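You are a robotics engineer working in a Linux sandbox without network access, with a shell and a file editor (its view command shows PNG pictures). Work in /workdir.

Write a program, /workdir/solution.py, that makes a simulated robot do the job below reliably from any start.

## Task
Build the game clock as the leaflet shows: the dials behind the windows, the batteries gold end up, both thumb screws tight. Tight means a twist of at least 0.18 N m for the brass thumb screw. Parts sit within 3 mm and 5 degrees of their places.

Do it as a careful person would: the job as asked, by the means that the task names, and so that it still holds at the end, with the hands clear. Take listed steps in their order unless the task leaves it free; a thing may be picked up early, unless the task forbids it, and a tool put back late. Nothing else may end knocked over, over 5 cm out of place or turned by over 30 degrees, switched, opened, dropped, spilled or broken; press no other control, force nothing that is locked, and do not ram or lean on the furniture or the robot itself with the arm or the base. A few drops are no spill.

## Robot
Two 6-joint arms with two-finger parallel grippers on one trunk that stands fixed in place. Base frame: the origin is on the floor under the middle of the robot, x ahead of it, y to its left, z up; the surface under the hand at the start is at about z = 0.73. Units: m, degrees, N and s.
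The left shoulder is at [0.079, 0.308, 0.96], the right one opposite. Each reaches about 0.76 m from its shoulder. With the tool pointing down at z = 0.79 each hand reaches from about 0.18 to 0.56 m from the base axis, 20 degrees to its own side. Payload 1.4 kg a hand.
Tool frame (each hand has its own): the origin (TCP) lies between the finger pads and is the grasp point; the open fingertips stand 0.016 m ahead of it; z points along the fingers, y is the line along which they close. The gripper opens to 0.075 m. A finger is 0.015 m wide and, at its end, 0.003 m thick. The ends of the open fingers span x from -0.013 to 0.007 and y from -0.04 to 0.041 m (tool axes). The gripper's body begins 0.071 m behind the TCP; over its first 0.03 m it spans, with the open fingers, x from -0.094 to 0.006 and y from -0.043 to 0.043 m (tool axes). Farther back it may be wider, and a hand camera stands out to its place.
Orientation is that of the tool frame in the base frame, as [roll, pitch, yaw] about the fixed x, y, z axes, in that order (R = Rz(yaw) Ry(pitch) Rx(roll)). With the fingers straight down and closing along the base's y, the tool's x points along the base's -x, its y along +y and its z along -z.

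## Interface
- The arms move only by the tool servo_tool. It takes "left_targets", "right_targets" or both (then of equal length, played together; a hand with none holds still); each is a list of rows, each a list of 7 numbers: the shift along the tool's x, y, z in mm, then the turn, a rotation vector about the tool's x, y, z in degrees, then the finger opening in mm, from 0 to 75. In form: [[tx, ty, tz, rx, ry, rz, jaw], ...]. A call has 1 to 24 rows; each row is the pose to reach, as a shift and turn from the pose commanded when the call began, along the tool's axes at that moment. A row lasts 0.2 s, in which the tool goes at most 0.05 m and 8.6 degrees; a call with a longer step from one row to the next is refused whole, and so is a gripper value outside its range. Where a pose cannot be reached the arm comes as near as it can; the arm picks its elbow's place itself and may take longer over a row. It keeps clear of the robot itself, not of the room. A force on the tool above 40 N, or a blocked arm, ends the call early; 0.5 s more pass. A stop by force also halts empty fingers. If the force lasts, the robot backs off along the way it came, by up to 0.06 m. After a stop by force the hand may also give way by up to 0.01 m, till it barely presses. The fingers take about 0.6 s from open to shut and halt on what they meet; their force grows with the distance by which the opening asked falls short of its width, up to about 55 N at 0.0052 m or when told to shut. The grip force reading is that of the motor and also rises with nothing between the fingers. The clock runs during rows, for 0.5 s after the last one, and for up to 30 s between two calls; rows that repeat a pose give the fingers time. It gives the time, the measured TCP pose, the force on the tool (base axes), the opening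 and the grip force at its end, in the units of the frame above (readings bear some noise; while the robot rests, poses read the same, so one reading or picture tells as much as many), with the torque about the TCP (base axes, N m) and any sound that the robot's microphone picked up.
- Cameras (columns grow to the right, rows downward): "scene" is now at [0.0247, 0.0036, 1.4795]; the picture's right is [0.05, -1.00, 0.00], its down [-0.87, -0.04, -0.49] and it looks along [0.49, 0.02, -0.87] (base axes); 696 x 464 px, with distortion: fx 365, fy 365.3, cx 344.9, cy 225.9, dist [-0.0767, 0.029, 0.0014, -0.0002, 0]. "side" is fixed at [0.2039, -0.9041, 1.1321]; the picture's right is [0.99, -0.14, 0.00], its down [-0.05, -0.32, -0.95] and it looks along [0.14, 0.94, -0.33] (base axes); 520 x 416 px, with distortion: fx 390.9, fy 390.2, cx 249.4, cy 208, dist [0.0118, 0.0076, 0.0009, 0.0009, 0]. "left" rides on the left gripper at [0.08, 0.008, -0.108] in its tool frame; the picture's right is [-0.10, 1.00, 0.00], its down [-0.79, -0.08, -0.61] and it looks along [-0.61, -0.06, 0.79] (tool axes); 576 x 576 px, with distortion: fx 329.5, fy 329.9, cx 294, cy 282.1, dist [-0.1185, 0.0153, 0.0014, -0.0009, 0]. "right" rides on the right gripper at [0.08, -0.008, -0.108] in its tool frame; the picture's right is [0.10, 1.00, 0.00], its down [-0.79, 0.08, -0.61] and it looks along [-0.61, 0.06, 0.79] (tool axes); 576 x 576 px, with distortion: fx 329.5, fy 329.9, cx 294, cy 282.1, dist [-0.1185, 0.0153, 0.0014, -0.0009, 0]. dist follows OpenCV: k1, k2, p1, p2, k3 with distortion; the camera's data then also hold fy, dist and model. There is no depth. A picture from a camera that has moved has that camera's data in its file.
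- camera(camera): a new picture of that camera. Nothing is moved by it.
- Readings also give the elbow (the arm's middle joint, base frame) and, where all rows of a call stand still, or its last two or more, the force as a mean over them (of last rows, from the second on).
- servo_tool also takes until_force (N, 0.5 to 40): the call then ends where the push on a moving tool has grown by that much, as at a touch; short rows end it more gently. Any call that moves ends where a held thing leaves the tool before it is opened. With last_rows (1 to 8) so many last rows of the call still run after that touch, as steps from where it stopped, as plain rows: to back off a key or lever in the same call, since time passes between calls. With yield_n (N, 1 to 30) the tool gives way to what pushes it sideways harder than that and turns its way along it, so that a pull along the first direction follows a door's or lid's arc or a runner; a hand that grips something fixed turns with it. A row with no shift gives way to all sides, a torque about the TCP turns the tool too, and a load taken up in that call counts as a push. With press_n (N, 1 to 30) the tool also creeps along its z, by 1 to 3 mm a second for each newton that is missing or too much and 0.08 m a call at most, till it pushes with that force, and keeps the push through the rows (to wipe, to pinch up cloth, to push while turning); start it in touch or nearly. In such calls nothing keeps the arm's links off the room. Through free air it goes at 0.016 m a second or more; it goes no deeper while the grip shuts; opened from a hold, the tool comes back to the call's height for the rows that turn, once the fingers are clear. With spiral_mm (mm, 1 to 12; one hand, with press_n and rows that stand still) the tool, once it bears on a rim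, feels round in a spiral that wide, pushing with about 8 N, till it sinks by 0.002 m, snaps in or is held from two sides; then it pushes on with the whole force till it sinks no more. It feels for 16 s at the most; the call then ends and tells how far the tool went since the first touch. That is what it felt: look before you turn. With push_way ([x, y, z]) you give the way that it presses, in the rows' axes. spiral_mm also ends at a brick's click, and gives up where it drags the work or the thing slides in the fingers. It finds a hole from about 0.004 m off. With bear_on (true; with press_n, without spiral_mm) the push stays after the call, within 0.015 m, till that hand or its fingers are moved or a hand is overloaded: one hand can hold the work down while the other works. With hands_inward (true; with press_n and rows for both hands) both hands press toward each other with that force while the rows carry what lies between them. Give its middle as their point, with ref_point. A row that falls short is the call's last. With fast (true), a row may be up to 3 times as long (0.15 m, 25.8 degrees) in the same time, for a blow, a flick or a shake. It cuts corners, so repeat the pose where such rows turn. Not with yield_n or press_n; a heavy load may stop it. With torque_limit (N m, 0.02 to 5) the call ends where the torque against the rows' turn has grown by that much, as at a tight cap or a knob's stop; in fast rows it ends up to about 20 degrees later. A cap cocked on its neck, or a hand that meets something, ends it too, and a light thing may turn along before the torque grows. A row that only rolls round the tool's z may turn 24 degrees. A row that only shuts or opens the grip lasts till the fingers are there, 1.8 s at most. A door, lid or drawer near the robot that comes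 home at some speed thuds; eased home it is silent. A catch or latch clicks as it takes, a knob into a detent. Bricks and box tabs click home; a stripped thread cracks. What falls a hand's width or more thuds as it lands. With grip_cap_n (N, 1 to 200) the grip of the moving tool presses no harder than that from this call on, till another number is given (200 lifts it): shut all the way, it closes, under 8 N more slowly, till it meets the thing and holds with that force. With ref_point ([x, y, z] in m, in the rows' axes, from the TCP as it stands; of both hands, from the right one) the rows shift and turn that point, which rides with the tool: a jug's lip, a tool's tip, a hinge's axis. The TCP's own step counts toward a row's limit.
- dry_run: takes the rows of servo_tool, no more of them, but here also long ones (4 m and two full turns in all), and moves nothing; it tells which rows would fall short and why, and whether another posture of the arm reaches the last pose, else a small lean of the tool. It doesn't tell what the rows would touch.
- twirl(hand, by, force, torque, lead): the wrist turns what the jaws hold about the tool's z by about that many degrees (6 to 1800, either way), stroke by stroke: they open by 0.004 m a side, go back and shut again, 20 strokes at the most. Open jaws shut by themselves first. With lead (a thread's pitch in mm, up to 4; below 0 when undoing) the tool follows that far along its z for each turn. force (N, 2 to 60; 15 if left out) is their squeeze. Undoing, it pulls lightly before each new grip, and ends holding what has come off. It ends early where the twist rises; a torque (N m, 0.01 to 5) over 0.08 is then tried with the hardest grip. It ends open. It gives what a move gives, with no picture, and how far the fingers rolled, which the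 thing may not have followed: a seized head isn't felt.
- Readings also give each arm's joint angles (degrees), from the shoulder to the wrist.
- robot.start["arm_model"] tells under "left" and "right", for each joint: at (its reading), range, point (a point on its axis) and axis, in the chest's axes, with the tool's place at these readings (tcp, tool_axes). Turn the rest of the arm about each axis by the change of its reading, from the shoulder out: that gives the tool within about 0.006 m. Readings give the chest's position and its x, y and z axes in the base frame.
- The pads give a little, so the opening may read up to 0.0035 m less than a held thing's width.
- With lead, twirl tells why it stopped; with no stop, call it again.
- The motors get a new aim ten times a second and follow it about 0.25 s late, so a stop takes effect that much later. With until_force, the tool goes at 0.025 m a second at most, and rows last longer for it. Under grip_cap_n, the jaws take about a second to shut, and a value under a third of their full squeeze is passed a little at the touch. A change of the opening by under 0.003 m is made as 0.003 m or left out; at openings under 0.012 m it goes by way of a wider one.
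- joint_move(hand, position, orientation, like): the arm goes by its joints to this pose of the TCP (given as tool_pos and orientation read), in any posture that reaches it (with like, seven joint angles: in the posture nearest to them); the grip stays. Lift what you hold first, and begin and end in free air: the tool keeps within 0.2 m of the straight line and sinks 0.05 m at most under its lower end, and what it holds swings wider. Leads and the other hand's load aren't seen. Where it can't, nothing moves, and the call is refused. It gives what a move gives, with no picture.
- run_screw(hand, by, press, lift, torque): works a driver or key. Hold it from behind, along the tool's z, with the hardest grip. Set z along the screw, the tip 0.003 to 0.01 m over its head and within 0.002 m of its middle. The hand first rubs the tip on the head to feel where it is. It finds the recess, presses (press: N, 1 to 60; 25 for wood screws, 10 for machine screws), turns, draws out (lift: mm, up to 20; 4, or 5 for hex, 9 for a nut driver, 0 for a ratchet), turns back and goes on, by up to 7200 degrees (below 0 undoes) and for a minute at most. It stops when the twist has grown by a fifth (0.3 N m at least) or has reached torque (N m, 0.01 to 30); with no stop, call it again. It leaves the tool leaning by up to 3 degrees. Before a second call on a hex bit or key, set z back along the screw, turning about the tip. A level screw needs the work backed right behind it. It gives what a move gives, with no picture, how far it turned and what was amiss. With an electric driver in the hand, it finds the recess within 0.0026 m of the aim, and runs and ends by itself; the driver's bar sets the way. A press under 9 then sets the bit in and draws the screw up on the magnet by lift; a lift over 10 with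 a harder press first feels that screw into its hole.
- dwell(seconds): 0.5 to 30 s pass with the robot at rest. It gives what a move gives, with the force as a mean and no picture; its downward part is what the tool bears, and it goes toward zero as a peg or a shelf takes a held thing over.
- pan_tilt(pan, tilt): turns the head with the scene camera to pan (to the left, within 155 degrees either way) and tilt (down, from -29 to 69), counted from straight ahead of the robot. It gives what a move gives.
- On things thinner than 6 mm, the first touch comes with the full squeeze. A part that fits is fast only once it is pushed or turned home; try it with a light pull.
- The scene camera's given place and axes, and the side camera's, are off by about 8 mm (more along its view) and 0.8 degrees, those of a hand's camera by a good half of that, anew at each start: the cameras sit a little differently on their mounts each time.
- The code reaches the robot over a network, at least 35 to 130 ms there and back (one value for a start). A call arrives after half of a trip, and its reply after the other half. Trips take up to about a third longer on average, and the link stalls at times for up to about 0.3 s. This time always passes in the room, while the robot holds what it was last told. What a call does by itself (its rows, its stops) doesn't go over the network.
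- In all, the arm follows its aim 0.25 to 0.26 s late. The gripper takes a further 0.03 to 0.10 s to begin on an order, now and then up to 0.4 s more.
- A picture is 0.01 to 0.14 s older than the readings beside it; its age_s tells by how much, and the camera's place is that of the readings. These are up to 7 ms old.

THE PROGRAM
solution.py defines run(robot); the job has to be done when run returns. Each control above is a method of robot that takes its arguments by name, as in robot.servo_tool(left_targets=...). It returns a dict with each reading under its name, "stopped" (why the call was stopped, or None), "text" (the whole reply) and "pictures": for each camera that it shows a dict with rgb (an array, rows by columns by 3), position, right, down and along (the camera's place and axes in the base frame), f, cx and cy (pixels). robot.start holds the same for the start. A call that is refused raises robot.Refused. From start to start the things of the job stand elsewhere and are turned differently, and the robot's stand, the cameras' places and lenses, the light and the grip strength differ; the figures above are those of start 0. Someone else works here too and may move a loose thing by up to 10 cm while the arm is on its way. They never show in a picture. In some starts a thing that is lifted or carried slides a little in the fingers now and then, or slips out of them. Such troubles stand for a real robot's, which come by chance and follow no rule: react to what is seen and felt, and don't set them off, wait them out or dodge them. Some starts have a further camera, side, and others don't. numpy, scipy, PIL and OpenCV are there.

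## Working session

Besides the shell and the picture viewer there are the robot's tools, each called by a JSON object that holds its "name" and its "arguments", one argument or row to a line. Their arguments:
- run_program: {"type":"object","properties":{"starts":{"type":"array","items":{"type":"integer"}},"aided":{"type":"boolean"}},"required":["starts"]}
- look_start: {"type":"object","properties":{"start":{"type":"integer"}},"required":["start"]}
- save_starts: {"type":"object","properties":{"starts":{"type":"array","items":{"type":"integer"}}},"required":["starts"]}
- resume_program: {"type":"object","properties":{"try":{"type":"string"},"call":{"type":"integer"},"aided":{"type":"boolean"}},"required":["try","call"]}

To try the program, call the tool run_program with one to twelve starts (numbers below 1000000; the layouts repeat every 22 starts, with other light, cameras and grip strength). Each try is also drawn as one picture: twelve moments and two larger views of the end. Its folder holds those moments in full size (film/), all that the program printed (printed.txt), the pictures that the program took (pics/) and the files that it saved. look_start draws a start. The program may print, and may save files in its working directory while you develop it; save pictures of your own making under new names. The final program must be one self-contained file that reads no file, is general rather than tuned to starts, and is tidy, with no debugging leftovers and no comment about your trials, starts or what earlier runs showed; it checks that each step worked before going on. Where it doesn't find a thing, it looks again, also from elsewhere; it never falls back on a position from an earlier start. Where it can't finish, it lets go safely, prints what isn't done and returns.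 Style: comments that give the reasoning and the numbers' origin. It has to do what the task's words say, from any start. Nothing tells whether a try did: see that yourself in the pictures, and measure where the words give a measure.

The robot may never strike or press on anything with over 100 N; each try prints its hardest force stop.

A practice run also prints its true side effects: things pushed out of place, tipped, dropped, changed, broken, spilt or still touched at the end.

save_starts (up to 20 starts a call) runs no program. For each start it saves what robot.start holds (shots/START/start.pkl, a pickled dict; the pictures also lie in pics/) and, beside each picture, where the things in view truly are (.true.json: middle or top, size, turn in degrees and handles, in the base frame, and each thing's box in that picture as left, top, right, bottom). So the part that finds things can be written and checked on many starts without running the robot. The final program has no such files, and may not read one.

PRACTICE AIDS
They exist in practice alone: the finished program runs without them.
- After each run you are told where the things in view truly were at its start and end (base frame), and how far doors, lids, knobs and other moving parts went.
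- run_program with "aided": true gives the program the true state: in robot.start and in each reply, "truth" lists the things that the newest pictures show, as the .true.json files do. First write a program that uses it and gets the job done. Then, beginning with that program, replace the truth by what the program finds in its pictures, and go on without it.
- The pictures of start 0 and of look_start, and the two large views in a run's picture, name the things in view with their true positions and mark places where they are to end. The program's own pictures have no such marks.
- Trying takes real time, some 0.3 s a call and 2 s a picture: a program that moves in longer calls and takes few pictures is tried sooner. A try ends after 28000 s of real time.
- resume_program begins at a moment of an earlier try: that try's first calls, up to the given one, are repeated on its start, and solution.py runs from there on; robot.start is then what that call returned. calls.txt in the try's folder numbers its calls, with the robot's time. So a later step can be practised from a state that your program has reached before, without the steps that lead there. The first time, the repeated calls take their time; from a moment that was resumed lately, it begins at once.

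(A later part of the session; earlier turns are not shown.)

```bash
cd /workdir; cat src/75_planning.py
```

```text
# ------------------------------------------------------------------------------- planning
# Costs are sums of small numbers, 1 for a mild drawback; what can't be done costs infinity.

RISE = 0.04  # how far the hand comes straight down on a part, and lifts it
STROKE_GAP = 10 * MM  # how much wider than a screw's head the fingers go back round it
FETCH = 14  # seconds from choosing a grip until the fingers shut, as a rule
STOPOVER = 4  # the cost of putting a part down to grip it anew
# The upright hand round the head of a screw that stands in the case, every 15 degrees of roll.
TWIRLS = pose(about(Z, np.arange(24) * 15 * DEG) @ FLANGE[:3, :3], 0.137 * Z)
# Points on the pane holder's top that are clear of the pane, 11 mm inside its edges; and the
# patch of table under a hand that reaches out flat to one of them.
HITCHES = grid((-84, 84), (-14, 14), [20]) * MM
LANE = Shape([box("dark", (-330, 30), (-115, 115), (-20, -18))])


def pointing(ways, leans, rolls):
    """The hand with its fingertips at the origin, pointing down and so far out to each way (degrees)."""
    way, lean, roll = grid(ways, leans, rolls).T * DEG
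    return pose(about(Z, way) @ about(Y, -lean) @ about(Z, roll) @ FLANGE[:3, :3]) @ pose(p=-16 * MM * Z)


SHOVES = pointing(range(0, 360, 45), (0, 12, 26, 40), range(0, 360, 30))
HAULS = pointing((-20, 0, 20), range(30, 70, 6), range(0, 360, 15))


def cheapest(costs):
    return np.unravel_index(np.argmin(costs), costs.shape)


class Move:
    """One carrying of a thing: the hand, its grip, and the thing's poses as they suit that grip.

    end: the number of the goal that it goes to, or None for a stopover.
    """

    def __init__(self, hand, grips, grip, start, goal, end):
        self.hand, self.grip, self.start, self.goal, self.end = hand, grip, start, goal, end
        self.tool, self.width = grips.tool[grip], grips.width[grip]
        self.approach, self.opening = grips.approach[grip], grips.opening[grip]


class Planner:
    """Chooses hands, grips and places. Its tables of costs run over (pose, hand, grip)."""

    def __init__(self, world, hands):
        self.world, self.hands = world, hands
        self.grips = {kind: Grips(kind) for kind in PINCHES}
        self.seats = seats(self.grips)
        self.reserved = []  # (shape, pose) of places where nothing may be put

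    def strain(self, tools, low=0, high=RISE):
        """The cost of each hand's posture (last axis) on the straight way up from tool poses."""
        ends = np.array([shifted(tools, np.multiply.outer(rise, Z)) for rise in (low, high)])
        costs = []
        for hand in self.hands:
            q = solve(hand.arm.base @ nudge(hand.arm.errors[4]), ends) - hand.arm.errors[0]
            # The wrist's stop comes sooner by its offset; with the arm far out, by nearly twice that.
            spare = np.minimum(room(q), room(q + hand.arm.errors[0] * (0, 0, 0, 1.8, 0, 0))).min(0)
            cost = np.interp(spare / DEG, (4, 9, 14, 20), (2, 0.5, 0.15, 0))
            cost += np.clip(np.abs(q[0, ..., 4]) / (40 * DEG) - 1, 0, 2)
            costs.append(np.where(spare > 4 * DEG, cost, np.inf))
        # The wrist has to stay off the slab that the arms stand on.
        wrist = apply(ends[0], inv(FLANGE)[:3, 3])
        slab = np.where((wrist[..., 0] < 0.21) & (wrist[..., 2] < 0.96), np.inf, 0)
        return np.stack(costs, -1) + slab[..., None]

    def stances(self, tools, width, scene, low=0, high=RISE, cost=0, usable=workable):
        """The costs of tools (pose, grip) that are open so wide, among the things of a scene."""
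        low, width, cost = (np.broadcast_to(a, tools.shape[:2]) for a in (low, width, cost))
        cost = cost + 3 * np.abs(tools[..., 2, 1])
        costs = np.full((*tools.shape[:2], 2), np.inf)
        some = usable(tools) & np.isfinite(cost)
        costs[some] = cost[some, None] + self.strain(tools[some], low[some], high)
        for hand, table in zip(self.hands, np.moveaxis(costs, -1, 0)):
            for share in (0, 0.5, 1):
                some = np.isfinite(table)
                if some.any():
                    rise = low[some] + share * (high - low[some])
                    q = hand.arm.angles(shifted(tools[some], np.outer(rise, Z)))
                    clear = hand.clearance(q, width[some], scene=scene, cap=0.012, alone=True)
                    table[some] += np.where(clear > 3 * MM, 0.7 * (1 - clear / 0.012) ** 2, np.inf)
        return np.swapaxes(costs, 1, 2)

    def picks(self, thing, T, ghosts=(), gone=()):
        """The poses that are like T, and the costs of the grips on a thing that lies so.

        ghosts: (shape, pose) of what will be there by then. gone: things that will not.
        """
        world, grips, poses = self.world, self.grips[thing.kind], alike(thing.kind, T)
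        tools = poses[:, None] @ grips.approach
        # A grip that has failed twice is given up, if the thing can be shoved instead.
        tried = sum(norm((tools - failure) * (1, 1, 1, 10)).sum(-1) < 0.8 for failure in thing.failures)
        cost = np.where((tried > 1) & (thing.kind not in ("case", "pane")), np.inf, 3.0 * tried)
        inside = [(t.shape, T @ t.local) for t in world.children(thing)]
        scene = world.obstacles(thing, *gone) + list(ghosts)
        costs = self.stances(tools, grips.opening, scene + inside, cost=cost)
        costs[:, [hand.held() not in (None, thing) for hand in self.hands]] = np.inf
        # On the way down, nothing should stand between the thing and the camera.
        v, g = np.nonzero(np.isfinite(costs).any(1))
        sight = apply(tools[v, g], np.linspace(PAD * Z, EYE, 9)[1:]) + np.outer(np.linspace(0, RISE / 2, 9)[1:], Z)
        costs[v, :, g] += 1.5 * (nearest(sight, np.zeros(8), scene, 0.01) < MM)[:, None]
        if thing.kind == "pane" and isinstance(thing.parent, Thing):
            # The holder needs room to turn with the pane.
            v, g = np.nonzero(np.isfinite(costs).any(1) & (grips.opening > grips.width + WIDE + MM))
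            turned = tools[v, g] @ inv(poses[v] @ grips.tool[g]) @ thing.parent.pose()
            points = self.outline("pane holder", turned)
            scene = world.obstacles(thing.parent, *gone) + list(ghosts)
            tight = nearest(points, np.zeros(points.shape[1]), scene, 0.01) < 3 * MM
            costs[v[tight], :, g[tight]] += 20
        return poses, costs

    def holding(self, thing):
        """The same for a thing that is in a hand: only the grip that it has is possible."""
        grips = self.grips[thing.kind]
        off = gap(inv(thing.local), grips.tool)
        costs = np.full((1, 2, len(off)), np.inf)
        costs[0, self.world.arms.index(thing.parent),
              np.argmin(norm(off[:, :3]) + 0.05 * norm(off[:, 3:]) + 1e-4 * grips.cost)] = 0
        return thing.pose()[None], costs

    def puts(self, thing, seat, T):
        """The same for a seat, with the case at pose T."""
        grips, poses = self.grips[seat.kind], T @ seat.poses
        scene = self.world.obstacles(self.world.case, thing)
        costs = self.stances(poses[:, None] @ grips.tool, grips.width + NARROW, scene,
                             seat.drop, seat.over, seat.cost)
        for move in seat.failures:
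            costs[:, self.hands.index(move.hand), move.grip] += 0.7
            costs[move.end, self.hands.index(move.hand)] += 0.7
        return poses, costs

    def places(self, yaws):
        """Poses on a 2 cm grid on the table, where it is known and within reach."""
        ground, every = self.world.ground, np.s_[::2, ::2]
        fine = (ground.inside > 0.02) & (ground.apart > 0) & (ground.reach < 0.56) & (ground.reach > 0.18)
        spots = pose(p=ground.points.reshape(*ground.SIZE, 3)[every][fine[every]])
        return (spots[:, None] @ pose(about(Z, np.arange(yaws) * 2 * np.pi / yaws))).reshape(-1, 4, 4)

    def outline(self, kind, poses):
        """Points about 10 mm apart along the edges of the box round a kind, and along its floor."""
        shape = SHAPES[kind]
        ticks = [np.linspace(a, b, int((b - a) / 0.012) + 2) for a, b in zip(shape.low, shape.high)]
        edges = [grid(*[t if j == k else t[[0, -1]] for j, t in enumerate(ticks)]) for k in range(3)]
        return apply(poses, np.vstack(edges + [grid(ticks[0], shape.middle[1:2], shape.low[2:])]))

    def elbow_room(self, kind, poses, scene, cap):
        """How far a kind at these poses stays from other things, the unknown and the table's edge."""
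        ground, points = self.world.ground, self.outline(kind, poses)
        known = np.minimum(ground.at(ground.inside, points) + 0.01, ground.at(ground.apart, points) + 0.02)
        return np.minimum(known.min(1), nearest(points, np.zeros(points.shape[1]), scene, cap))

    def stopovers(self, thing, scene):
        """Poses on the table in which a thing could be left: the poses, rough costs of the
        grips there, and a fee for each."""
        kind, grips, found = thing.kind, self.grips[thing.kind], []
        for n, rest in enumerate(RESTING[kind]):
            upright = kind in ROUND and abs(rest[2, 2]) > 0.99
            places = self.world.rng.permutation(self.places(1 if upright else 12))[:1500]
            free = self.elbow_room(kind, places @ rest, scene, 0.05)
            order = np.argsort(-free, kind="stable")[:120 if n else 400]
            order = order[free[order] > 0.015]
            tools = alike(kind, rest)[:, None] @ grips.tool
            some = workable(tools)
            widths = np.broadcast_to(grips.opening, some.shape)[some]
            some[some] = (apply(tools[some], hand_points(widths))[..., 2] - HAND_RADII).min(1) > 0
            costs = np.full((len(grips.tool), len(order), 2), np.inf)
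            np.minimum.at(costs, np.nonzero(some)[1], self.strain(places[order] @ tools[some][:, None]))
            found.append((places[order] @ rest, np.moveaxis(costs, 0, -1),
                          STOPOVER + (n > 0) + 30 * (0.05 - free[order])))
        return map(np.concatenate, zip(*found))

    def plan(self, thing, goals, puts, ghosts=(), aside=False):
        """The cost of bringing a thing to one of the goals, and the next Move on that way.

        aside: that move has to be to a stopover, clear of the ghosts (things still to come).
        """
        grips = self.grips[thing.kind]
        starts, picks = self.holding(thing) if thing.root() else self.picks(thing, thing.ahead(FETCH))
        take, onward = picks.min(0) + grips.cost, puts.min(0)

        def move(goals, puts, final):
            end, h, g = cheapest(take + puts)
            return Move(self.hands[h], grips, g, starts[picks[:, h, g].argmin()], goals[end], end if final else None)

        best = np.inf if aside else (take + onward).min(), move(goals, puts, True)
        # The pane could not be taken up again from the table.
        if best[0] < STOPOVER + 2 or thing.kind == "pane" and not aside:
            return best
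        poses, rough, fees = self.stopovers(thing, self.world.obstacles(thing) + self.reserved + list(ghosts))
        if not len(poses):
            return best
        # What the rest of the way costs with each grip, and from each stopover.
        for _ in range(3):
            rest = fees + (rough + grips.cost + onward).min((1, 2))
            onward = np.minimum(onward, (rough + rest[:, None, None]).min(0))
        total = (take + rough).min((1, 2)) + rest
        for i in np.argsort(total)[:12]:
            if total[i] < best[0] - 0.5:
                stops, there = self.picks(thing, poses[i], ghosts)
                cost = (take + there).min() + fees[i] + (there + grips.cost + onward).min()
                if cost < best[0]:
                    best = cost, move(stops, there, False)
        return best

    def topple(self, thing):
        """The like for a rocker on its side, which no grip can lay flat. It is let go leaning
        50 degrees, and falls by itself from 33 degrees on."""
        grips, scene = self.grips["rocker"], self.world.obstacles(thing)
        starts, picks = self.holding(thing) if thing.root() else self.picks(thing, thing.pose())
        take = picks.min(0) + grips.cost
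        places = self.world.rng.permutation(self.places(12))[:1500]
        places = places[np.argsort(-self.elbow_room("rocker", places, scene, 0.06), kind="stable")[:60]]
        goals = np.concatenate([alike("rocker", T @ shifted(resting("rocker", (40, 0)), 4 * MM * Z)) for T in places])
        costs = take + self.stances(goals[:, None] @ grips.tool, grips.width + NARROW, scene, 3 * MM,
                                    cost=take.min(0), usable=lambda tools: tools[..., 2, 2] < -0.5)
        end, h, g = cheapest(costs)
        return costs.min(), Move(self.hands[h], grips, g, starts[picks[:, h, g].argmin()], goals[end], None)

    def stuck(self, thing, gone=()):
        """Whether a part lies so that no grip can get at it."""
        return not (thing.root() or np.isfinite(self.picks(thing, thing.pose(), gone=gone)[1]).any())

    def shove(self, thing, gone=()):
        """How shut fingertips best push a stuck part out into the open, by 3, 6 or 9 cm: the
        hand and the tool's first and last pose. None if there is no way."""
        T, middle, scene = thing.pose(), thing.middle(), self.world.obstacles(thing)
        body, best = apply(T, thing.shape.body), (np.inf, None)
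        for way in about(Z, np.arange(24) * 15 * DEG) @ X:
            # The tips come down 12 mm behind the part, to 4.5 mm above what it lies on.
            tip = np.r_[middle[:2], body[:, 2].min() + 4.5 * MM] + way * ((body - middle) @ way).min()
            tools = shifted(SHOVES, (tip + np.outer(np.arange(-12, 90, 10) * MM, way))[:, None])
            costs = self.stances(tools[:1], 0, self.world.obstacles(), cost=2 + 2 * SHOVES[:, 2, 2])[0]
            path = shifted(T, np.outer(np.arange(10) * 0.01, way))
            free = self.elbow_room(thing.kind, path, scene, 0.03)
            for n in (3, 6, 9):
                if costs.min() > best[0] or np.isinf(costs.min()) or free[:n + 1].min() < min(free[0], 5 * MM) - 2 * MM:
                    break
                there = self.stances(tools[n - 1:n + 2], 0, scene, cost=np.where(np.isinf(costs.min(0)), np.inf, 0))
                costs = np.maximum(costs, there.max(0))
                take = (self.picks(thing, path[n], gone=gone)[1] + self.grips[thing.kind].cost).min()
                # If that does not free it, another shove may; but not from farther out.
                far = self.world.ground.at(self.world.ground.reach, path[n, :3, 3]) > 0.5
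                total = costs.min() + (take if far else min(take, 10)) + 100 * (0.03 - free[n]) + 0.1 * n
                if total < best[0]:
                    h, g = cheapest(costs)
                    best = total, (self.hands[h], tools[0, g], tools[n + 1, g])
        return best[1]

    def haul(self, holder, home, loose):
        """How shut fingertips, pressed on the near end of the pane's holder, draw that end 12 cm
        nearer; or push it back, given the holder's home. Reserves the room for that.

        Returns the hand, the tool's poses and the holder's on the way, and the loose parts in it.
        """
        T, fixed = holder.pose(), self.world.obstacles(holder, *loose)
        h, k = cheapest(np.array([norm(apply(T, HITCHES) - hand.arm.base[:3, 3]) for hand in self.hands]))
        hand, start = self.hands[h], apply(T, HITCHES[k])
        out = unit((start - hand.arm.base[:3, 3]) * (1, 1, 0))
        way = -0.12 * out if home is None else (apply(like("pane", home, T), HITCHES[k]) - start) * (1, 1, 0)
        axis = T[:3, 0] * HITCHES[k, 0]
        skew = np.arctan2(np.cross(way, axis)[2], way @ axis)
        for shares in np.outer((1, 0.75), np.linspace(0, 1, 5)):
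            # The far end follows like a trailer's axle, about 0.16 m behind.
            points = start + np.outer(shares, way)
            turns = 2 * np.arctan(np.tan(skew / 2) * np.exp(-shares * norm(way) / 0.16)) - skew
            path = pose(about(Z, turns), points) @ pose(p=-start) @ T
            lanes, outline = pose(swing(X, out), points), self.outline("pane holder", path)
            tools = lanes[:, None] @ HAULS
            costs = self.stances(shifted(tools, 6 * MM * Z), 0, fixed, usable=lambda tools: tools[..., 2, 2] < 0,
                                 cost=-3 * np.abs(tools[..., 2, 1]))[:, h].max(0)
            some = np.flatnonzero(np.isfinite(costs))
            if len(some) and nearest(outline, np.zeros(outline.shape[1]), fixed, 0.01).min() > 3 * MM:
                break
        else:
            raise Trouble("there is no way to move the pane's holder", holder)
        spheres = hand.spheres(hand.arm, hand.arm.angles(tools[:, some].reshape(-1, 4, 4)), 0)
        loose = [t for t in loose if t.parent is None]
        meets = np.zeros((len(loose), len(some)), bool)
        for thing, row in zip(loose, meets):
            scene = [(thing.shape, thing.pose())]
            row[:] = np.minimum(nearest(*spheres, scene, 0.02).reshape(len(path), -1).min(0),
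                                nearest(outline, np.zeros(outline.shape[1]), scene, 0.02).min()) < 0.012
        best = np.argmin(costs[some] + STOPOVER * meets.sum(0))
        self.reserved = [(LANE, lanes[0 if home is None else -1])] + [(holder.shape, at) for at in path]
        return hand, tools[:, some[best]], path, [t for t, row in zip(loose, meets) if row[best]]

    def twirls(self, sites, seat):
        """The cost of turning a screw with the case at these sites, as (site, roll, hand); the
        wrist needs 30 degrees to either side of that roll."""
        costs = self.strain(sites[:, None] @ pose(p=seat.local[:3, 3] * (1, 1, 0)) @ TWIRLS, -0.01, 0.03)
        return np.max([np.roll(costs, k, 1) for k in range(-2, 3)], 0)

    def stroke(self, screw):
        """The best way to turn a screw that stands in the case: the hand, its grip, and the
        screw's poses (in the case) from the beginning of a stroke to its end."""
        grips, case = self.grips["screw"], self.world.case
        poses = pose(about(Z, -np.arange(24) * 15 * DEG), screw.local[:3, 3])
        costs = self.stances(case.pose() @ poses[:, None] @ grips.tool, grips.width + STROKE_GAP,
                             self.world.obstacles(screw), -3 * MM, 0.025, 3 * grips.cost)
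        costs += (angle_between(grips.tool[:, :3, 2], -Z) / (20 * DEG)) ** 2
        # From 30 to 150 degrees a stroke; short strokes take long.
        lengths = range(3, 12)
        runs = np.array([np.mean([np.roll(costs, -k, 0) for k in range(n)], 0) + 10 / (n - 1) for n in lengths])
        n, first, h, g = cheapest(runs)
        if not np.isfinite(runs.min()):
            raise Trouble("no hand can get at a screw to turn it", case)
        return self.hands[h], grips.tool[g], np.roll(poses, -first, 0)[:lengths[n]]

    def site(self, case, todo, loose):
        """Where the case is best put for the seats still to do, of which the first must be
        possible there. Returns that pose and the loose parts in the way; None if it stays."""
        world, ground = self.world, self.world.ground
        sites = np.concatenate([case.pose()[None], self.places(24)])
        cost = sum(np.minimum(self.twirls(sites, seat).min((1, 2)), 12) for seat in self.seats[-2:])
        order = np.r_[0, 1 + np.argsort(cost[1:] + world.rng.uniform(0, 6, len(sites) - 1))[:4000]]
        sites, cost = sites[order], cost[order]
        fixed = world.obstacles(case, *[t for t in loose if t.kind != "pane"]) + self.reserved
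        fee = np.where(self.elbow_room("case", sites, fixed, 0.02) > 0.012, 2.0, np.inf)
        points = self.outline("case", sites)
        cost += 20 * np.maximum(0.1 - ground.at(ground.free, points).min(1), 0)
        # A part close beside the case is hard to get at, and one closer still has to go first.
        apart = np.array([nearest(points, np.zeros(points.shape[1]), [(t.shape, t.pose())] * (not t.root()), 0.15)
                          for t in loose])
        fee += np.where(apart < 0.02, STOPOVER + 1, np.maximum(1.5 - 25 * apart, 0)).sum(0)
        fee[0] = 0
        order = np.r_[0, 1 + np.argsort((cost + fee)[1:] + world.rng.uniform(0, 4, len(sites) - 1))[:250]]
        sites, cost, apart = sites[order], (cost + fee)[order], apart[:, order]

        order = [seat.kind for seat in todo]

        def take(thing, ghosts=(), gone=()):
            costs = (self.holding(thing) if thing.root() else self.picks(thing, thing.pose(), ghosts, gone))[1]
            return (costs.min(0) + self.grips[thing.kind].cost).T

        def in_turn(thing, ghosts=()):
            """The costs of a part's grips once the parts before it are gone."""
            before = [t for t in loose if t.kind in order[:order.index(thing.kind)]]
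            return take(thing, ghosts, [case] + before)

        def way(there, takes, detour, g=slice(None)):
            return np.minimum((there + takes[g]).min((-1, -2)), there.min((-1, -2)) + takes.min() + detour)

        def effort(takes, sites=slice(None)):
            total = 0
            for n, (seat, g, there) in enumerate(works):
                ways = [way(there[sites], takes[t], np.inf if t.kind == "pane" else STOPOVER + 3, g)
                        for t in takes if t.kind == seat.kind]
                # What can't be done here takes another move of the case, but not once that is shut.
                total += np.minimum(np.mean(ways or [0], 0), 1000 if not n else 14 if seat in self.seats[:7] else 40)
            return total

        works = []
        for seat in todo:
            some = np.arange(len(seat.poses)) % (1 + (seat.kind in ROUND)) == 0
            v, g = np.nonzero(np.isfinite(seat.cost) & some[:, None])
            tools = sites[:, None] @ seat.poses[v] @ self.grips[seat.kind].tool[g]
            works.append((seat, g, self.strain(tools, seat.drop[v, g], seat.over) + seat.cost[v, g, None]))
        takes = {thing: in_turn(thing) for thing in loose if thing.kind in order}
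        cost[1:] += way(self.strain(sites[1:, None] @ self.grips["case"].tool), take(case), STOPOVER + 3)
        # The best few are checked with the case standing there, in the way of the fingers.
        best, hopes = (np.inf, 0, []), cost + effort(takes)
        for i in np.argsort(hopes)[:10]:
            if hopes[i] >= best[0]:
                break
            near = {t: d[i] for t, d in zip(loose, apart) if d[i] < 0.15 and t in takes}
            # The case may come to stand 8 mm nearer to a part than planned.
            ghosts = {t: shifted(sites[i], 8 * MM * bool(i) * unit((t.middle() - sites[i, :3, 3]) * (1, 1, 0)))
                      for t in near}
            barred = {t: in_turn(t, [(case.shape, ghosts[t])]) for t in near}
            blockers = [t for t in near if i and (near[t] < 0.02 or barred[t].min() > take(t).min() + STOPOVER + 1)]
            total = cost[i] + effort(takes | {t: barred[t] for t in near if t not in blockers}, i)
            total += sum(take(t).min() + (STOPOVER + 1) * (near[t] >= 0.02) for t in blockers)
            if total < best[0]:
                best = total, i, blockers
        self.dev = best[0], hopes.min(), hopes[0]  # DEV
        return (sites[best[1]], best[2]) if best[1] else None
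```

```bash
cd /workdir; cat src/35_parts.py src/20_kinematics.py; cat src/70_grips.py; ls runs/050_start19/pics | head -80
```

```text
# ---------------------------------------------------------------------------------- parts
# Drawings in mm, measured in close pictures. Each part stands upright on z = 0, with x along
# it; windows and dials face -y.

def both(make):
    return make(-1) + make(1)


def plunger(colour):
    """The head's rims are rounded, so its outline shows a little smaller than it is."""
    return [rod(colour, 11.8, (27, 38.5)), rod("stem", 3.6, (0, 27))]


def windows():
    return both(lambda s: [rod("bezel", 30.5, (-37, -36), (s * 43, 48.2), 1),
                           disc("steel", 27.6, -37, (s * 43, 48.2), 1)])


def fittings(level):
    """Handle, bushes and screw holes on the top's face, which lies at this level. The brass
    shows its colour only from above; its sides mirror the wood."""
    return [box("steel", (-16.5, 16.5), (-6.5, 6.5), (level, level + 16.4)),
            box("brass", (-16.5, 16.5), (-6.5, 6.5), (level + 16.4, level + 16.6))] + both(
        lambda s: [rod("steel", 8.1, (level, level + 8.1), (s * 43, 0)),
                   rod("brass", 8.1, (level + 8.1, level + 8.3), (s * 43, 0)),
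                   disc("hole", 4, level + 8.3, (s * 43, 0)), disc("hole", 3.6, level, (s * 95, 0))])


DRAWINGS = {
    "case": [box("wood", (-82, 82), (-36, -30), (2, 104)), box("wood", (-82, 82), (30, 36), (2, 104)),
             box("dark", (-82, 82), (-30, 30), (2.5, 16)), box("dark", (-82, 82), (5.5, 30), (16, 74)),
             box("dark", (-10.4, 10.4), (-26, 5.5), (16, 74)), box("dark", (-6, 6), (-26, 30), (74, 92)),
             rod("steel", 1.7, (92, 102))] + windows()
    + both(lambda s: [box("wood", (s * 82, s * 108), (-36, 36), (2, 104)),
                      box("dark", (s * 75.6, s * 82), (-26, 5.5), (16, 74)),
                      box("dark", (-6, 6), (s * 7, s * 9.3), (92, 96.5)),
                      disc("brass", 5.7, 104, (s * 95, 0)), disc("hole", 2.7, 104.1, (s * 95, 0)),
                      disc("hole", 7.3, 74, (s * 43, 19.3))]),
    "closed case": [box("wood", (-108, 108), (-36, 36), (2, 110.4))] + windows() + fittings(110.4),
    "pane": [box("glass", (-81, 81), (-1.5, 1.5), (0, 86))],
    "movement": [box("dark", (-32, 32), (-14.6, 14.8), (0, 64)),
                 box("white", (-32, 32), (-14.8, -14.6), (0, 64)), box("red", (-6.9, 6.9), (5, 14.8), (64, 76))],
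    "battery": [rod("blue", 6.8, (0, 34.7)), rod("brass", 6.8, (34.7, 48.7)), rod("white", 2.6, (48.7, 50))],
    "rocker": [box("orange", (-55, 55), (-6.1, 6.1), (0, 8)), disc("hole", 2.2, 8), disc("hole", 2.2, 0)],
    "top": [box("wood", (-108, 108), (-36, 36), (6, 12.4))] + fittings(12.4)
    + both(lambda s: [box("wood", (s * 72, s * 80), (-28, 28), (0, 6))]),
    "black plunger": plunger("dark"),
    "white plunger": plunger("white"),
    "screw": [rod("brass", 11.8, (21, 31)), rod("brass", 6.7, (16, 21)), rod("thread", 2.4, (0, 16))],
    "holder": [box("pine", (-80, 80), (-25, 25), (0, 22))],
    "rocker rest": [box("pine", (-50, 50), (-20, 20), (0, 2))]
    + both(lambda s: [box("pine", (s * 36, s * 44), (-20, 20), (2, 12))]),
    "pane holder": [box("pine", (-95, 95), (-25, 25), (0, 20)),
                    box("slot", (-82, 82), (-2, 2), (19.9, 20.1), solid=False)],
}
SHAPES = {kind: Shape(pieces) for kind, pieces in DRAWINGS.items()}
ROUND = ("battery", "black plunger", "white plunger", "screw")
STEMMED = [SHAPES[kind] for kind in ROUND[1:]]  # their first piece is the head, the last the stem
HALF_TURN = pose(about(Z, np.pi))

# The colour by which each kind is first noticed, large and sure kinds before small ones.
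SIGNS = {"wood": ("case", "closed case", "top"), "pine": ("pane holder", "holder", "rocker rest"),
         "red": ("movement",), "orange": ("rocker",), "blue": ("battery",), "brass": ("screw", "battery"),
         "white": ("white plunger",), "dark": ("black plunger",)}

# How things can lie: turned about their x and y by so many degrees. A screw or a plunger on
# its side rests on its head like a wheel, or leans on that and on its tip.
LIES = {"movement": ((0, 0), (90, 0), (-90, 0), (0, 90), (0, -90)),
        "battery": ((0, 0), (90, 0)), "rocker": ((0, 0), (90, 0)),
        "black plunger": ((0, 0), (90, 0), (74, 0), (180, 0)), "white plunger": ((0, 0), (90, 0), (74, 0), (180, 0)),
        "screw": ((66, 0), (90, 0), (180, 0))}


def alike(kind, T):
    """The poses in which a part at T is just the same."""
    if kind in ROUND:
        # Counted from the one whose y is level, the line along which a lying part is gripped.
        level = T @ pose(about(Z, np.arctan2(T[2, 1], T[2, 0]) * (abs(T[2, 2]) < 0.999)))
        return level @ pose(about(Z, np.arange(24) * 15 * DEG))
    if kind == "rocker":
        over = pose(about(X, np.pi), 8 * MM * Z)
        return T @ np.array([np.eye(4), HALF_TURN, over, HALF_TURN @ over])
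    return T @ np.array([np.eye(4), HALF_TURN][:1 + (kind in ("pane", "top"))])


def like(kind, T, wanted):
    """Of the poses that are like T, the one that is turned most nearly as the wanted one."""
    if kind in ROUND:
        return pose(swing(wanted[:3, 2], T[:3, 2]) @ wanted[:3, :3], T[:3, 3])
    poses = alike(kind, T)
    return poses[norm(gap(poses, wanted)[:, 3:]).argmin()]


def end_for_end(shape, T):
    """The pose of a screw or plunger with its head in the same place, and its stem the other way."""
    head = apply(T, shape.centre[0])
    return pose(p=head) @ HALF_TURN @ pose(p=-head) @ T


def level_stem(shape, T):
    return shape in STEMMED and abs(T[2, 2]) < 0.5


def resting(kind, lie):
    """The pose of a part that lies so on z = 0, with its middle over the origin."""
    shape, R = SHAPES[kind], about(Y, lie[1] * DEG) @ about(X, lie[0] * DEG)
    lowest = (shape.body @ R[2]).min() if any(lie) else 0
    return pose(R, -(R @ shape.middle) * (1, 1, 0) - lowest * Z)


RESTING = {kind: [resting(kind, lie) for lie in LIES.get(kind, [(0, 0)])] for kind in SHAPES}

# The least and the most that a blob of such a colour covers (square mm).
SIZES = {"wood": (3000, 90000), "pine": (1200, 50000), "red": (40, 900), "orange": (300, 4000),
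         "blue": (30, 1800), "brass": (120, 1600), "white": (180, 1800), "dark": (180, 1800)}
# ----------------------------------------------------------------------------- kinematics
# The chain of robot.start["arm_model"], restated with zero angles where the upper arm stands
# upright, the forearm level and the fingers point down.

UPPER_ARM, FOREARM, WRIST_DROP = 0.264, np.array([0.245, 0, 0.06]), 0.074
JOINTS = (((0, 0, 0), Z), ((0.02, 0, 0), Y), (UPPER_ARM * Z, Y), (FOREARM, Y),
          (-WRIST_DROP * Z, X), ((0, 0, 0), Z))
FLANGE = pose(np.diag([-1.0, 1, -1]), (-0.044, 0, -0.1663))
LOW = np.array([-148, -88, -88, -178, -88, -118]) * DEG
HIGH = np.array([173, 118, 85, -2, 88, 118]) * DEG


def chain(base, q):
    """The frames of the six joints and of the tool, for joint angles (..., 6)."""
    frames = [base]
    for j, (offset, axis) in enumerate(JOINTS):
        frames.append(frames[-1] @ pose(about(axis, q[..., j]), offset))
    return frames[1:] + [frames[-1] @ FLANGE]


def solve(base, tool):
    """Joint angles (elbow up) for tool poses; NaN where the arm is too short."""
    wrist = inv(base) @ tool @ inv(FLANGE)
    p = wrist[..., :3, 3]
    q1 = np.arctan2(p[..., 1], p[..., 0])
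    R = about(Z, -q1) @ wrist[..., :3, :3]
    pitch = np.arctan2(R[..., 0, 2], R[..., 2, 2])
    out = np.hypot(p[..., 0], p[..., 1]) - JOINTS[1][0][0] + WRIST_DROP * np.sin(pitch)
    up = p[..., 2] + WRIST_DROP * np.cos(pitch)
    fore = norm(FOREARM)
    cosine = (out ** 2 + up ** 2 - UPPER_ARM ** 2 - fore ** 2) / (2 * UPPER_ARM * fore)
    bend = np.arccos(np.where(np.abs(cosine) <= 1, cosine, np.nan))
    q2 = np.arctan2(out, up) - np.arctan2(fore * np.sin(bend), UPPER_ARM + fore * np.cos(bend))
    q3 = bend - np.arctan2(FOREARM[0], FOREARM[2])
    return np.stack([q1, q2, q3, pitch - q2 - q3, -np.arcsin(np.clip(R[..., 1, 2], -1, 1)),
                     np.arctan2(R[..., 1, 0], R[..., 1, 1])], -1)


def jacobian(frames):
    """Motion of the tool per joint, as (velocity of the base origin, spin) in base axes."""
    axes = np.stack([F[..., :3, :3] @ axis for F, (_, axis) in zip(frames, JOINTS)], -2)
    points = np.stack([F[..., :3, 3] for F in frames[:6]], -2)
    return np.swapaxes(np.concatenate([np.cross(points, axes), axes], -1), -1, -2)


def levers(frames, point, force):
    """The torque on each joint of a force that acts at a point."""
    return np.einsum("...ij,...i->...j", jacobian(frames),
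                     np.concatenate([np.broadcast_to(force, point.shape), np.cross(point, force)], -1))


def room(q):
    """How far the joints are from their limits; the elbow's limit is the stretched arm."""
    stretch = q[..., 2] + np.arctan2(FOREARM[0], FOREARM[2])
    least = np.minimum(np.minimum(q - LOW, HIGH - q).min(-1), stretch - 12 * DEG)
    return np.nan_to_num(least, nan=-1.0)
# ------------------------------------------------------------------------ grips and seats

# Where each kind may be pinched: a point on it (mm), the line of closing, the width there (mm)
# and what speaks against that place. The later ones serve when a part has fallen over.
ROUGH = 5  # such a pinch only serves to fetch a part from a tight corner, or off its head
PINCHES = {
    "case": [((0, 0, 86), X, 12, 0)] + [((0, y, z), Y, 6, z - 96) for y in (-33, 33) for z in (97, 99.5)],
    "pane": [((x, 0, 79), Y, 3, abs(x) / 100) for x in (-74, -40, 0, 40, 74)],
    "movement": [((0, 10, 70.5), X, 13.8, 0), ((0, 10, 70.5), Y, 9.8, 0.3), ((0, 0, 54), Y, 29.6, 1),
                 ((-22, 0, 54), Y, 29.6, 1), ((22, 0, 54), Y, 29.6, 1), ((0, 0, 32), X, 64, 2)],
    "battery": [((0, 0, 44), Y, 13.6, 0), ((0, 0, 25), Y, 13.6, 1)],
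    "rocker": [((x, 0, z), line, width, abs(x) / 60) for x in (-36, -18, 18, 36)
               for z, line, width in ((5, Y, 12.2), (4, Z, 8))],
    "top": [((0, 0, 19), Y, 13, 0), ((0, 0, 19), X, 34, 0.3)] + both(lambda s: [((s * 43, 0, 23), X, 16.2, ROUGH)]),
    "plunger": [((0, 0, 34), Y, 23.8, 0), ((0, -10, 32.7), Z, 11.5, ROUGH), ((0, 0, 17), Y, 7.2, ROUGH)],
    "screw": [((0, 0, 26), Y, 23.6, 0), ((0, -12, 26), Z, 10, ROUGH), ((0, 0, 9), Y, 4.8, ROUGH)],
}
PINCHES["black plunger"] = PINCHES["white plunger"] = PINCHES.pop("plunger")
PAD = 12 * MM  # the point of the tool's z, 4 mm behind the fingertips, that goes to a pinch
EYE = np.array([0.08, 0, -0.108])  # about where a hand's camera sits, in the tool frame
# How the fingers may lean at a pinch; 55 degrees is as far as the camera stays off the table.
TILTS = np.r_[np.arange(-18, 18) * 10, -55, 55] * DEG
WIDE, NARROW = 16 * MM, 7 * MM  # how much wider than the part the fingers come and leave


class Grips:
    """All grips of a kind: the tool's pose on the part, the width, and a cost; and the pose and
    the opening with which the tool comes to it.

    The pane often stands too far out for fingers that are square to it. Fingers that come
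    askew turn it, with its light holder, as they shut; 30 degrees would be out of place.
    """

    def __init__(self, kind):
        rows = []
        skews = np.array([0, -11, 11, -22, 22] if kind == "pane" else [0]) * DEG
        for point, line, width, cost in PINCHES[kind]:
            point, width = np.array(point) * MM, width * MM
            # The fingers may stay a little short; but a bush is so low that they would squeeze it out.
            backs = np.array([-2.5] if (kind, cost) == ("top", ROUGH) else [0, 2.5]) * MM
            # A round part looks the same from the other side, so one side will do for it.
            for y in (line,) if kind in ROUND and line is Y else (line, -line):
                z = -Z if line is not Z else Y
                for tilt, back, skew in grid(TILTS, backs, skews):
                    T = pose(np.c_[np.cross(y, z), y, z] @ about(Y, tilt)) @ pose(p=-(PAD + back) * Z)
                    rows.append((shifted(T, point), width, cost + back / (5 * MM) + abs(skew) / (7 * DEG),
                                 pose(about(Z, skew), point) @ T, width + WIDE + 0.04 * abs(skew)))
        tool, width, cost, approach, opening = map(np.array, zip(*rows))
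        free = np.min([nearest(apply(T, hand_points(w)), HAND_RADII, [(SHAPES[kind], np.eye(4))], 2 * MM)
                       for T, w in ((tool, width + NARROW), (approach, opening))], 0) > MM
        if kind in ROUND:
            # The camera should see how it leans in the fingers.
            cost += 1.5 * (angle_between(tool[:, :3, :3] @ (EYE - PAD * Z), Z) < END_ON)
        self.tool, self.width, self.cost, self.approach, self.opening = (
            a[free] for a in (tool, width, cost, approach, opening))


def workable(tools):
    """Grips that can come and go straight up: closing about level, fingers not level."""
    return (np.abs(tools[..., 2, 1]) < 0.48) & (tools[..., 2, 2] < -0.3)


class Seat:
    """A part's place in the case, and heights of its foot on the way there (mm): inside, where
    it can only slide on down; mouth, where it meets the tight opening; over, clear of all."""

    def __init__(self, kind, x, y, z, inside, mouth, over):
        self.kind, self.local, self.thing = kind, pose(p=np.array([x, y, z]) * MM), None
        self.inside, self.mouth, self.over = ((height - z) * MM for height in (inside, mouth, over))
        self.poses = alike(kind, self.local)
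        self.drop = self.cost = None
        self.failures = []  # the moves to it that went wrong
        self.twist = 0.0  # of a screw, as measured (N m)

    def misfit(self, case, thing):
        """How far a thing is from this seat: shift and turn in the case's axes."""
        return gap(self.local, like(self.kind, inv(case.pose()) @ thing.pose(), self.local))

    def holds(self, case, thing):
        """Whether a thing is seen to sit here. Pictures are good to about 3 mm, and a thing that
        is held up stands too high or leans. Little shows of one that sits deep."""
        off = self.misfit(case, thing) / max(self.mouth / 0.025, 1)
        return thing.belief > 0 and norm(off[:2]) < 5 * MM and off[2] < 4 * MM and norm(off[3:]) < 5 * DEG

    def fill(self, world, thing):
        """Takes a thing as sitting here, until a picture shows it otherwise."""
        world.reset(thing, world.case.pose() @ self.local, spread((0.5, 0.5, 1), 0.7), world.case)
        thing.play, thing.belief, self.thing = world.doubt(thing, spread((3, 3, 5), 5)), 2, thing

    def prepare(self, grips, scene):
        """How far above the seat each grip has to let go, so that the fingers clear the scene."""
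        tools = self.poses[:, None] @ grips.tool
        widths = np.broadcast_to(grips.width + NARROW, tools.shape[:2])
        self.drop = np.full(tools.shape[:2], np.inf)
        left = workable(tools) & (np.abs(tools[..., 2, 1]) < 0.01) & (grips.cost < ROUGH)
        for drop in np.linspace(0, self.inside, int(self.inside / (3 * MM)) + 2):
            points = apply(shifted(tools[left], drop * Z), hand_points(widths[left]))
            free = nearest(points, HAND_RADII, scene, 3 * MM) > 2 * MM
            self.drop[left] = np.where(free, drop, np.inf)
            left[left] = ~free
        self.cost = self.drop / 0.03 + (angle_between(tools[..., :3, 2], -Z) / (45 * DEG)) ** 2


def seats(grips):
    """The leaflet's steps 2 to 6. Seen from the windows, -x is on the left."""
    steps = [Seat("pane", 0, -28, 12, 50, 104, 112),
             *both(lambda s: [Seat("movement", s * 43, -10, 16, 40, 74, 112)]),
             Seat("rocker", 0, 0, 92, 97.5, 102, 112),
             *both(lambda s: [Seat("battery", s * 43, 19.3, 46, 67, 74, 112)]),
             Seat("top", 0, 0, 98, 101, 104, 116),
             Seat("black plunger", -43, 0, 100, 108, 118.7, 134),
             Seat("white plunger", 43, 0, 100, 108, 118.7, 134),
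             *both(lambda s: [Seat("screw", s * 95, 0, 101.5, 105, 110.4, 122)])]
    for i, seat in enumerate(steps):
        seat.prepare(grips[seat.kind], [(SHAPES["case"], np.eye(4))] + [(SHAPES[s.kind], s.local) for s in steps[:i]])
    return steps
000_left.json
000_left.png
000_right.json
000_right.png
000_scene.json
000_scene.png
000_side.json
000_side.png
005_left.json
005_left.png
007_right.json
007_right.png
015_left.json
015_left.png
019_left.json
019_left.png
024_left.json
024_left.png
028_left.json
028_left.png
034_right.json
034_right.png
038_right.json
038_right.png
042_right.json
042_right.png
047_right.json
047_right.png
056_left.json
056_left.png
060_left.json
060_left.png
065_left.json
065_left.png
069_left.json
069_left.png
075_right.json
075_right.png
079_right.json
079_right.png
084_right.json
084_right.png
088_right.json
088_right.png
093_right.json
093_right.png
097_right.json
097_right.png
099_right.json
099_right.png
103_right.json
103_right.png
108_right.json
108_right.png
115_right.json
115_right.png
120_right.json
120_right.png
123_right.json
123_right.png
125_right.json
125_right.png
132_right.json
132_right.png
136_right.json
136_right.png
143_right.json
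143_right.png
147_right.json
147_right.png
151_right.json
151_right.png
156_right.json
156_right.png
164_left.json
164_left.png
167_left.json
167_left.png
169_left.json
169_left.png
```

```bash
cd /workdir; sed -n 1,200p runs/050_start19/calls.txt | sed -n 155,186p | cut -c1-220; python - <<'E'
import cv2,numpy as np
d='runs/050_start19/pics/'
import glob
fs=sorted(glob.glob(d+'1[6-8]*_left.png'))[:6];print(fs)
ims=[cv2.imread(f) for f in fs]
cv2.imwrite('v/a.png',np.vstack([np.hstack(ims[:3]),np.hstack(ims[3:6])]))
E
```

```text
155 321.7 s servo_tool
156 322.5 s servo_tool
157 323.2 s joint_move
158 323.3 s camera
159 326.6 s servo_tool
160 326.6 s camera
161 328.5 s servo_tool
162 329.9 s servo_tool
163 335.2 s servo_tool
164 339.4 s servo_tool
165 342.4 s servo_tool
166 342.4 s camera
167 349.1 s servo_tool
168 349.9 s joint_move
169 349.9 s camera
170 355.5 s servo_tool
171 356.3 s joint_move
172 356.4 s camera
173 359.5 s servo_tool
174 359.5 s camera
175 361.4 s servo_tool
176 362.8 s servo_tool
177 368.2 s servo_tool
178 372.4 s servo_tool
179 375.3 s servo_tool
180 375.4 s camera
181 382.0 s servo_tool
182 382.7 s joint_move
183 382.8 s camera
184 388.2 s servo_tool
185 389.0 s joint_move
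186 389.0 s camera
['runs/050_start19/pics/164_left.png', 'runs/050_start19/pics/167_left.png', 'runs/050_start19/pics/169_left.png', 'runs/050_start19/pics/174_left.png', 'runs/050_start19/pics/178_left.png', 'runs/050_start19/pics/184_left.png']
```

View /workdir/v/a.png

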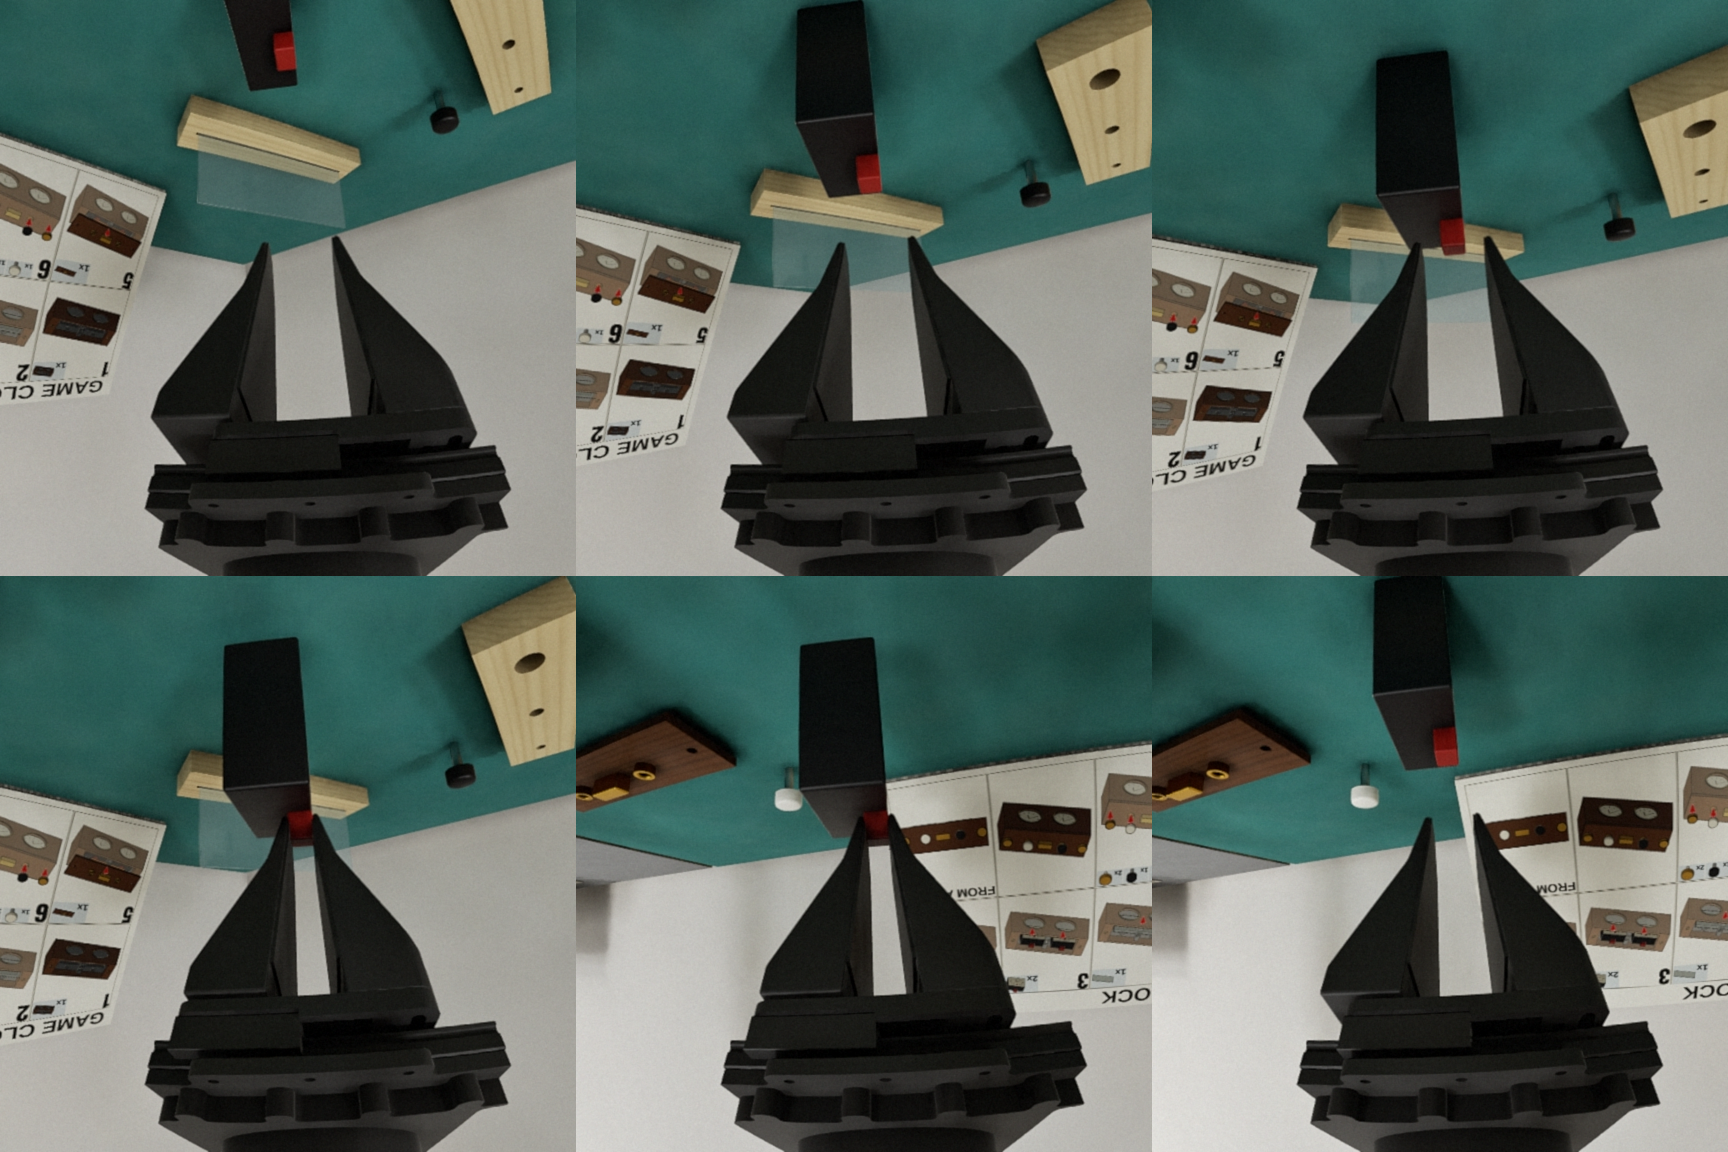

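```bash
cd /workdir; python - <<'E'
import cv2,numpy as np
d='runs/050_start19/pics/'
import glob
fs=sorted(glob.glob(d+'*_left.png'));i=fs.index(d+'184_left.png');fs=fs[i+1:i+5];print(fs)
ims=[cv2.imread(f) for f in fs]
cv2.imwrite('v/a.png',np.vstack([np.hstack(ims[:2]),np.hstack(ims[2:4])]))
E
cd dev; cat t2.py; python t2.py 050_start19 326 343 left | cut -c1-220
```

```text
['runs/050_start19/pics/189_left.png', 'runs/050_start19/pics/192_left.png', 'runs/050_start19/pics/198_left.png', 'runs/050_start19/pics/202_left.png']
import sys
from rr import *
np.set_printoptions(precision=1,suppress=True,linewidth=200)
L=load(sys.argv[1]);t0,t1=float(sys.argv[2]),float(sys.argv[3]);t=0
for x in L:
    if x[0]=='read':
        t=x[2]['time_s'] if len(x)>2 else x[1]['time_s'];r=x[1]
        if t0<=t<=t1: print('read t %.1f'%t,*[(np.array(r[a+'_tool_pos'])*1000,np.array(r[a+'_joint angles']),np.array(r[a+'_contact_force'])) for a in sys.argv[4:5]],r['stopped'],r['text'][:200].replace('\n',' ') if len(sys.argv)>5 else '')
    elif x[0]=='follow' and t0<=t<=t1: print('   follow',x[1],'goal',x[2]/DEG,'aim',x[3]/DEG,'got',x[5]/DEG)
read t 326.6 (array([746.1,  71.6, 777.6]), array([ 17.3,  80.6,   0. ,  46.3,  -7. ,  70.5, -84.9]), array([-5.6,  1.5,  1.2])) None 
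   follow left goal [-17.4  80.7 -43.6 -96.9 -19.4 -85. ] aim [-17.2  81.7 -44.2 -97.6 -19.6 -85.4] got [-17.3  80.7 -43.8 -96.8 -19.6 -84.9]
read t 328.5 (array([745.8,  70.3, 767.8]), array([ 17.4,  82.4,   0. ,  45.1,  -7.4,  70.6, -85.1]), array([-6.3,  1.2,  3.3])) None 
   follow left goal [-17.4  82.5 -44.9 -97.4 -19.4 -85.1] aim [-17.5  83.4 -45.5 -98.1 -18.9 -85.4] got [-17.4  82.3 -44.8 -97.4 -19.4 -85.2]
read t 329.9 (array([747.5,  69.6, 764.3]), array([ 17.5,  83.3,   0. ,  45. ,  -9.4,  70.9, -84.9]), array([-0.8, -0.4,  4.4])) None 
   follow left goal [-17.4  82.8 -45.1 -97.5 -19.3 -85.1] aim [-17.5  86.3 -44.2 -96.2 -18.7 -84. ] got [-17.5  83.3 -45.1 -99.3 -19.  -84.9]
read t 335.2 (array([673.7,  95.3, 746.7]), array([ 17.2,  68. ,   0. ,  82.6, -30. ,  70.7, -85. ]), array([ 6.8, -3.1, -2.1])) None 
read t 339.4 (array([623.8, 111.5, 746.6]), array([ 17.2,  60.5,   0. , 100.2, -39.1,  70.7, -85.2]), array([ 5.7, -2.6, -4.1])) None 
   follow left goal [ -17.1   59.     9.4 -128.   -19.6  -85.2] aim [ -16.8   60.1   11.3 -126.8  -19.7  -84.5] got [ -17.2   60.5   10.2 -129.1  -19.3  -85.2]
read t 342.4 (array([623.3, 112. , 786.2]), array([ 17.1,  53.5,   0. , 102.5, -34.4,  70.5, -85.3]), array([ 2.7, -1.1, -3. ])) None 
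   follow left goal [ -17.2   53.4   12.3 -124.1  -19.3  -85.2] aim [ -16.9   52.4   13.  -123.7  -19.7  -85.6] got [ -17.1   53.4   12.6 -124.4  -19.4  -85.3]
```

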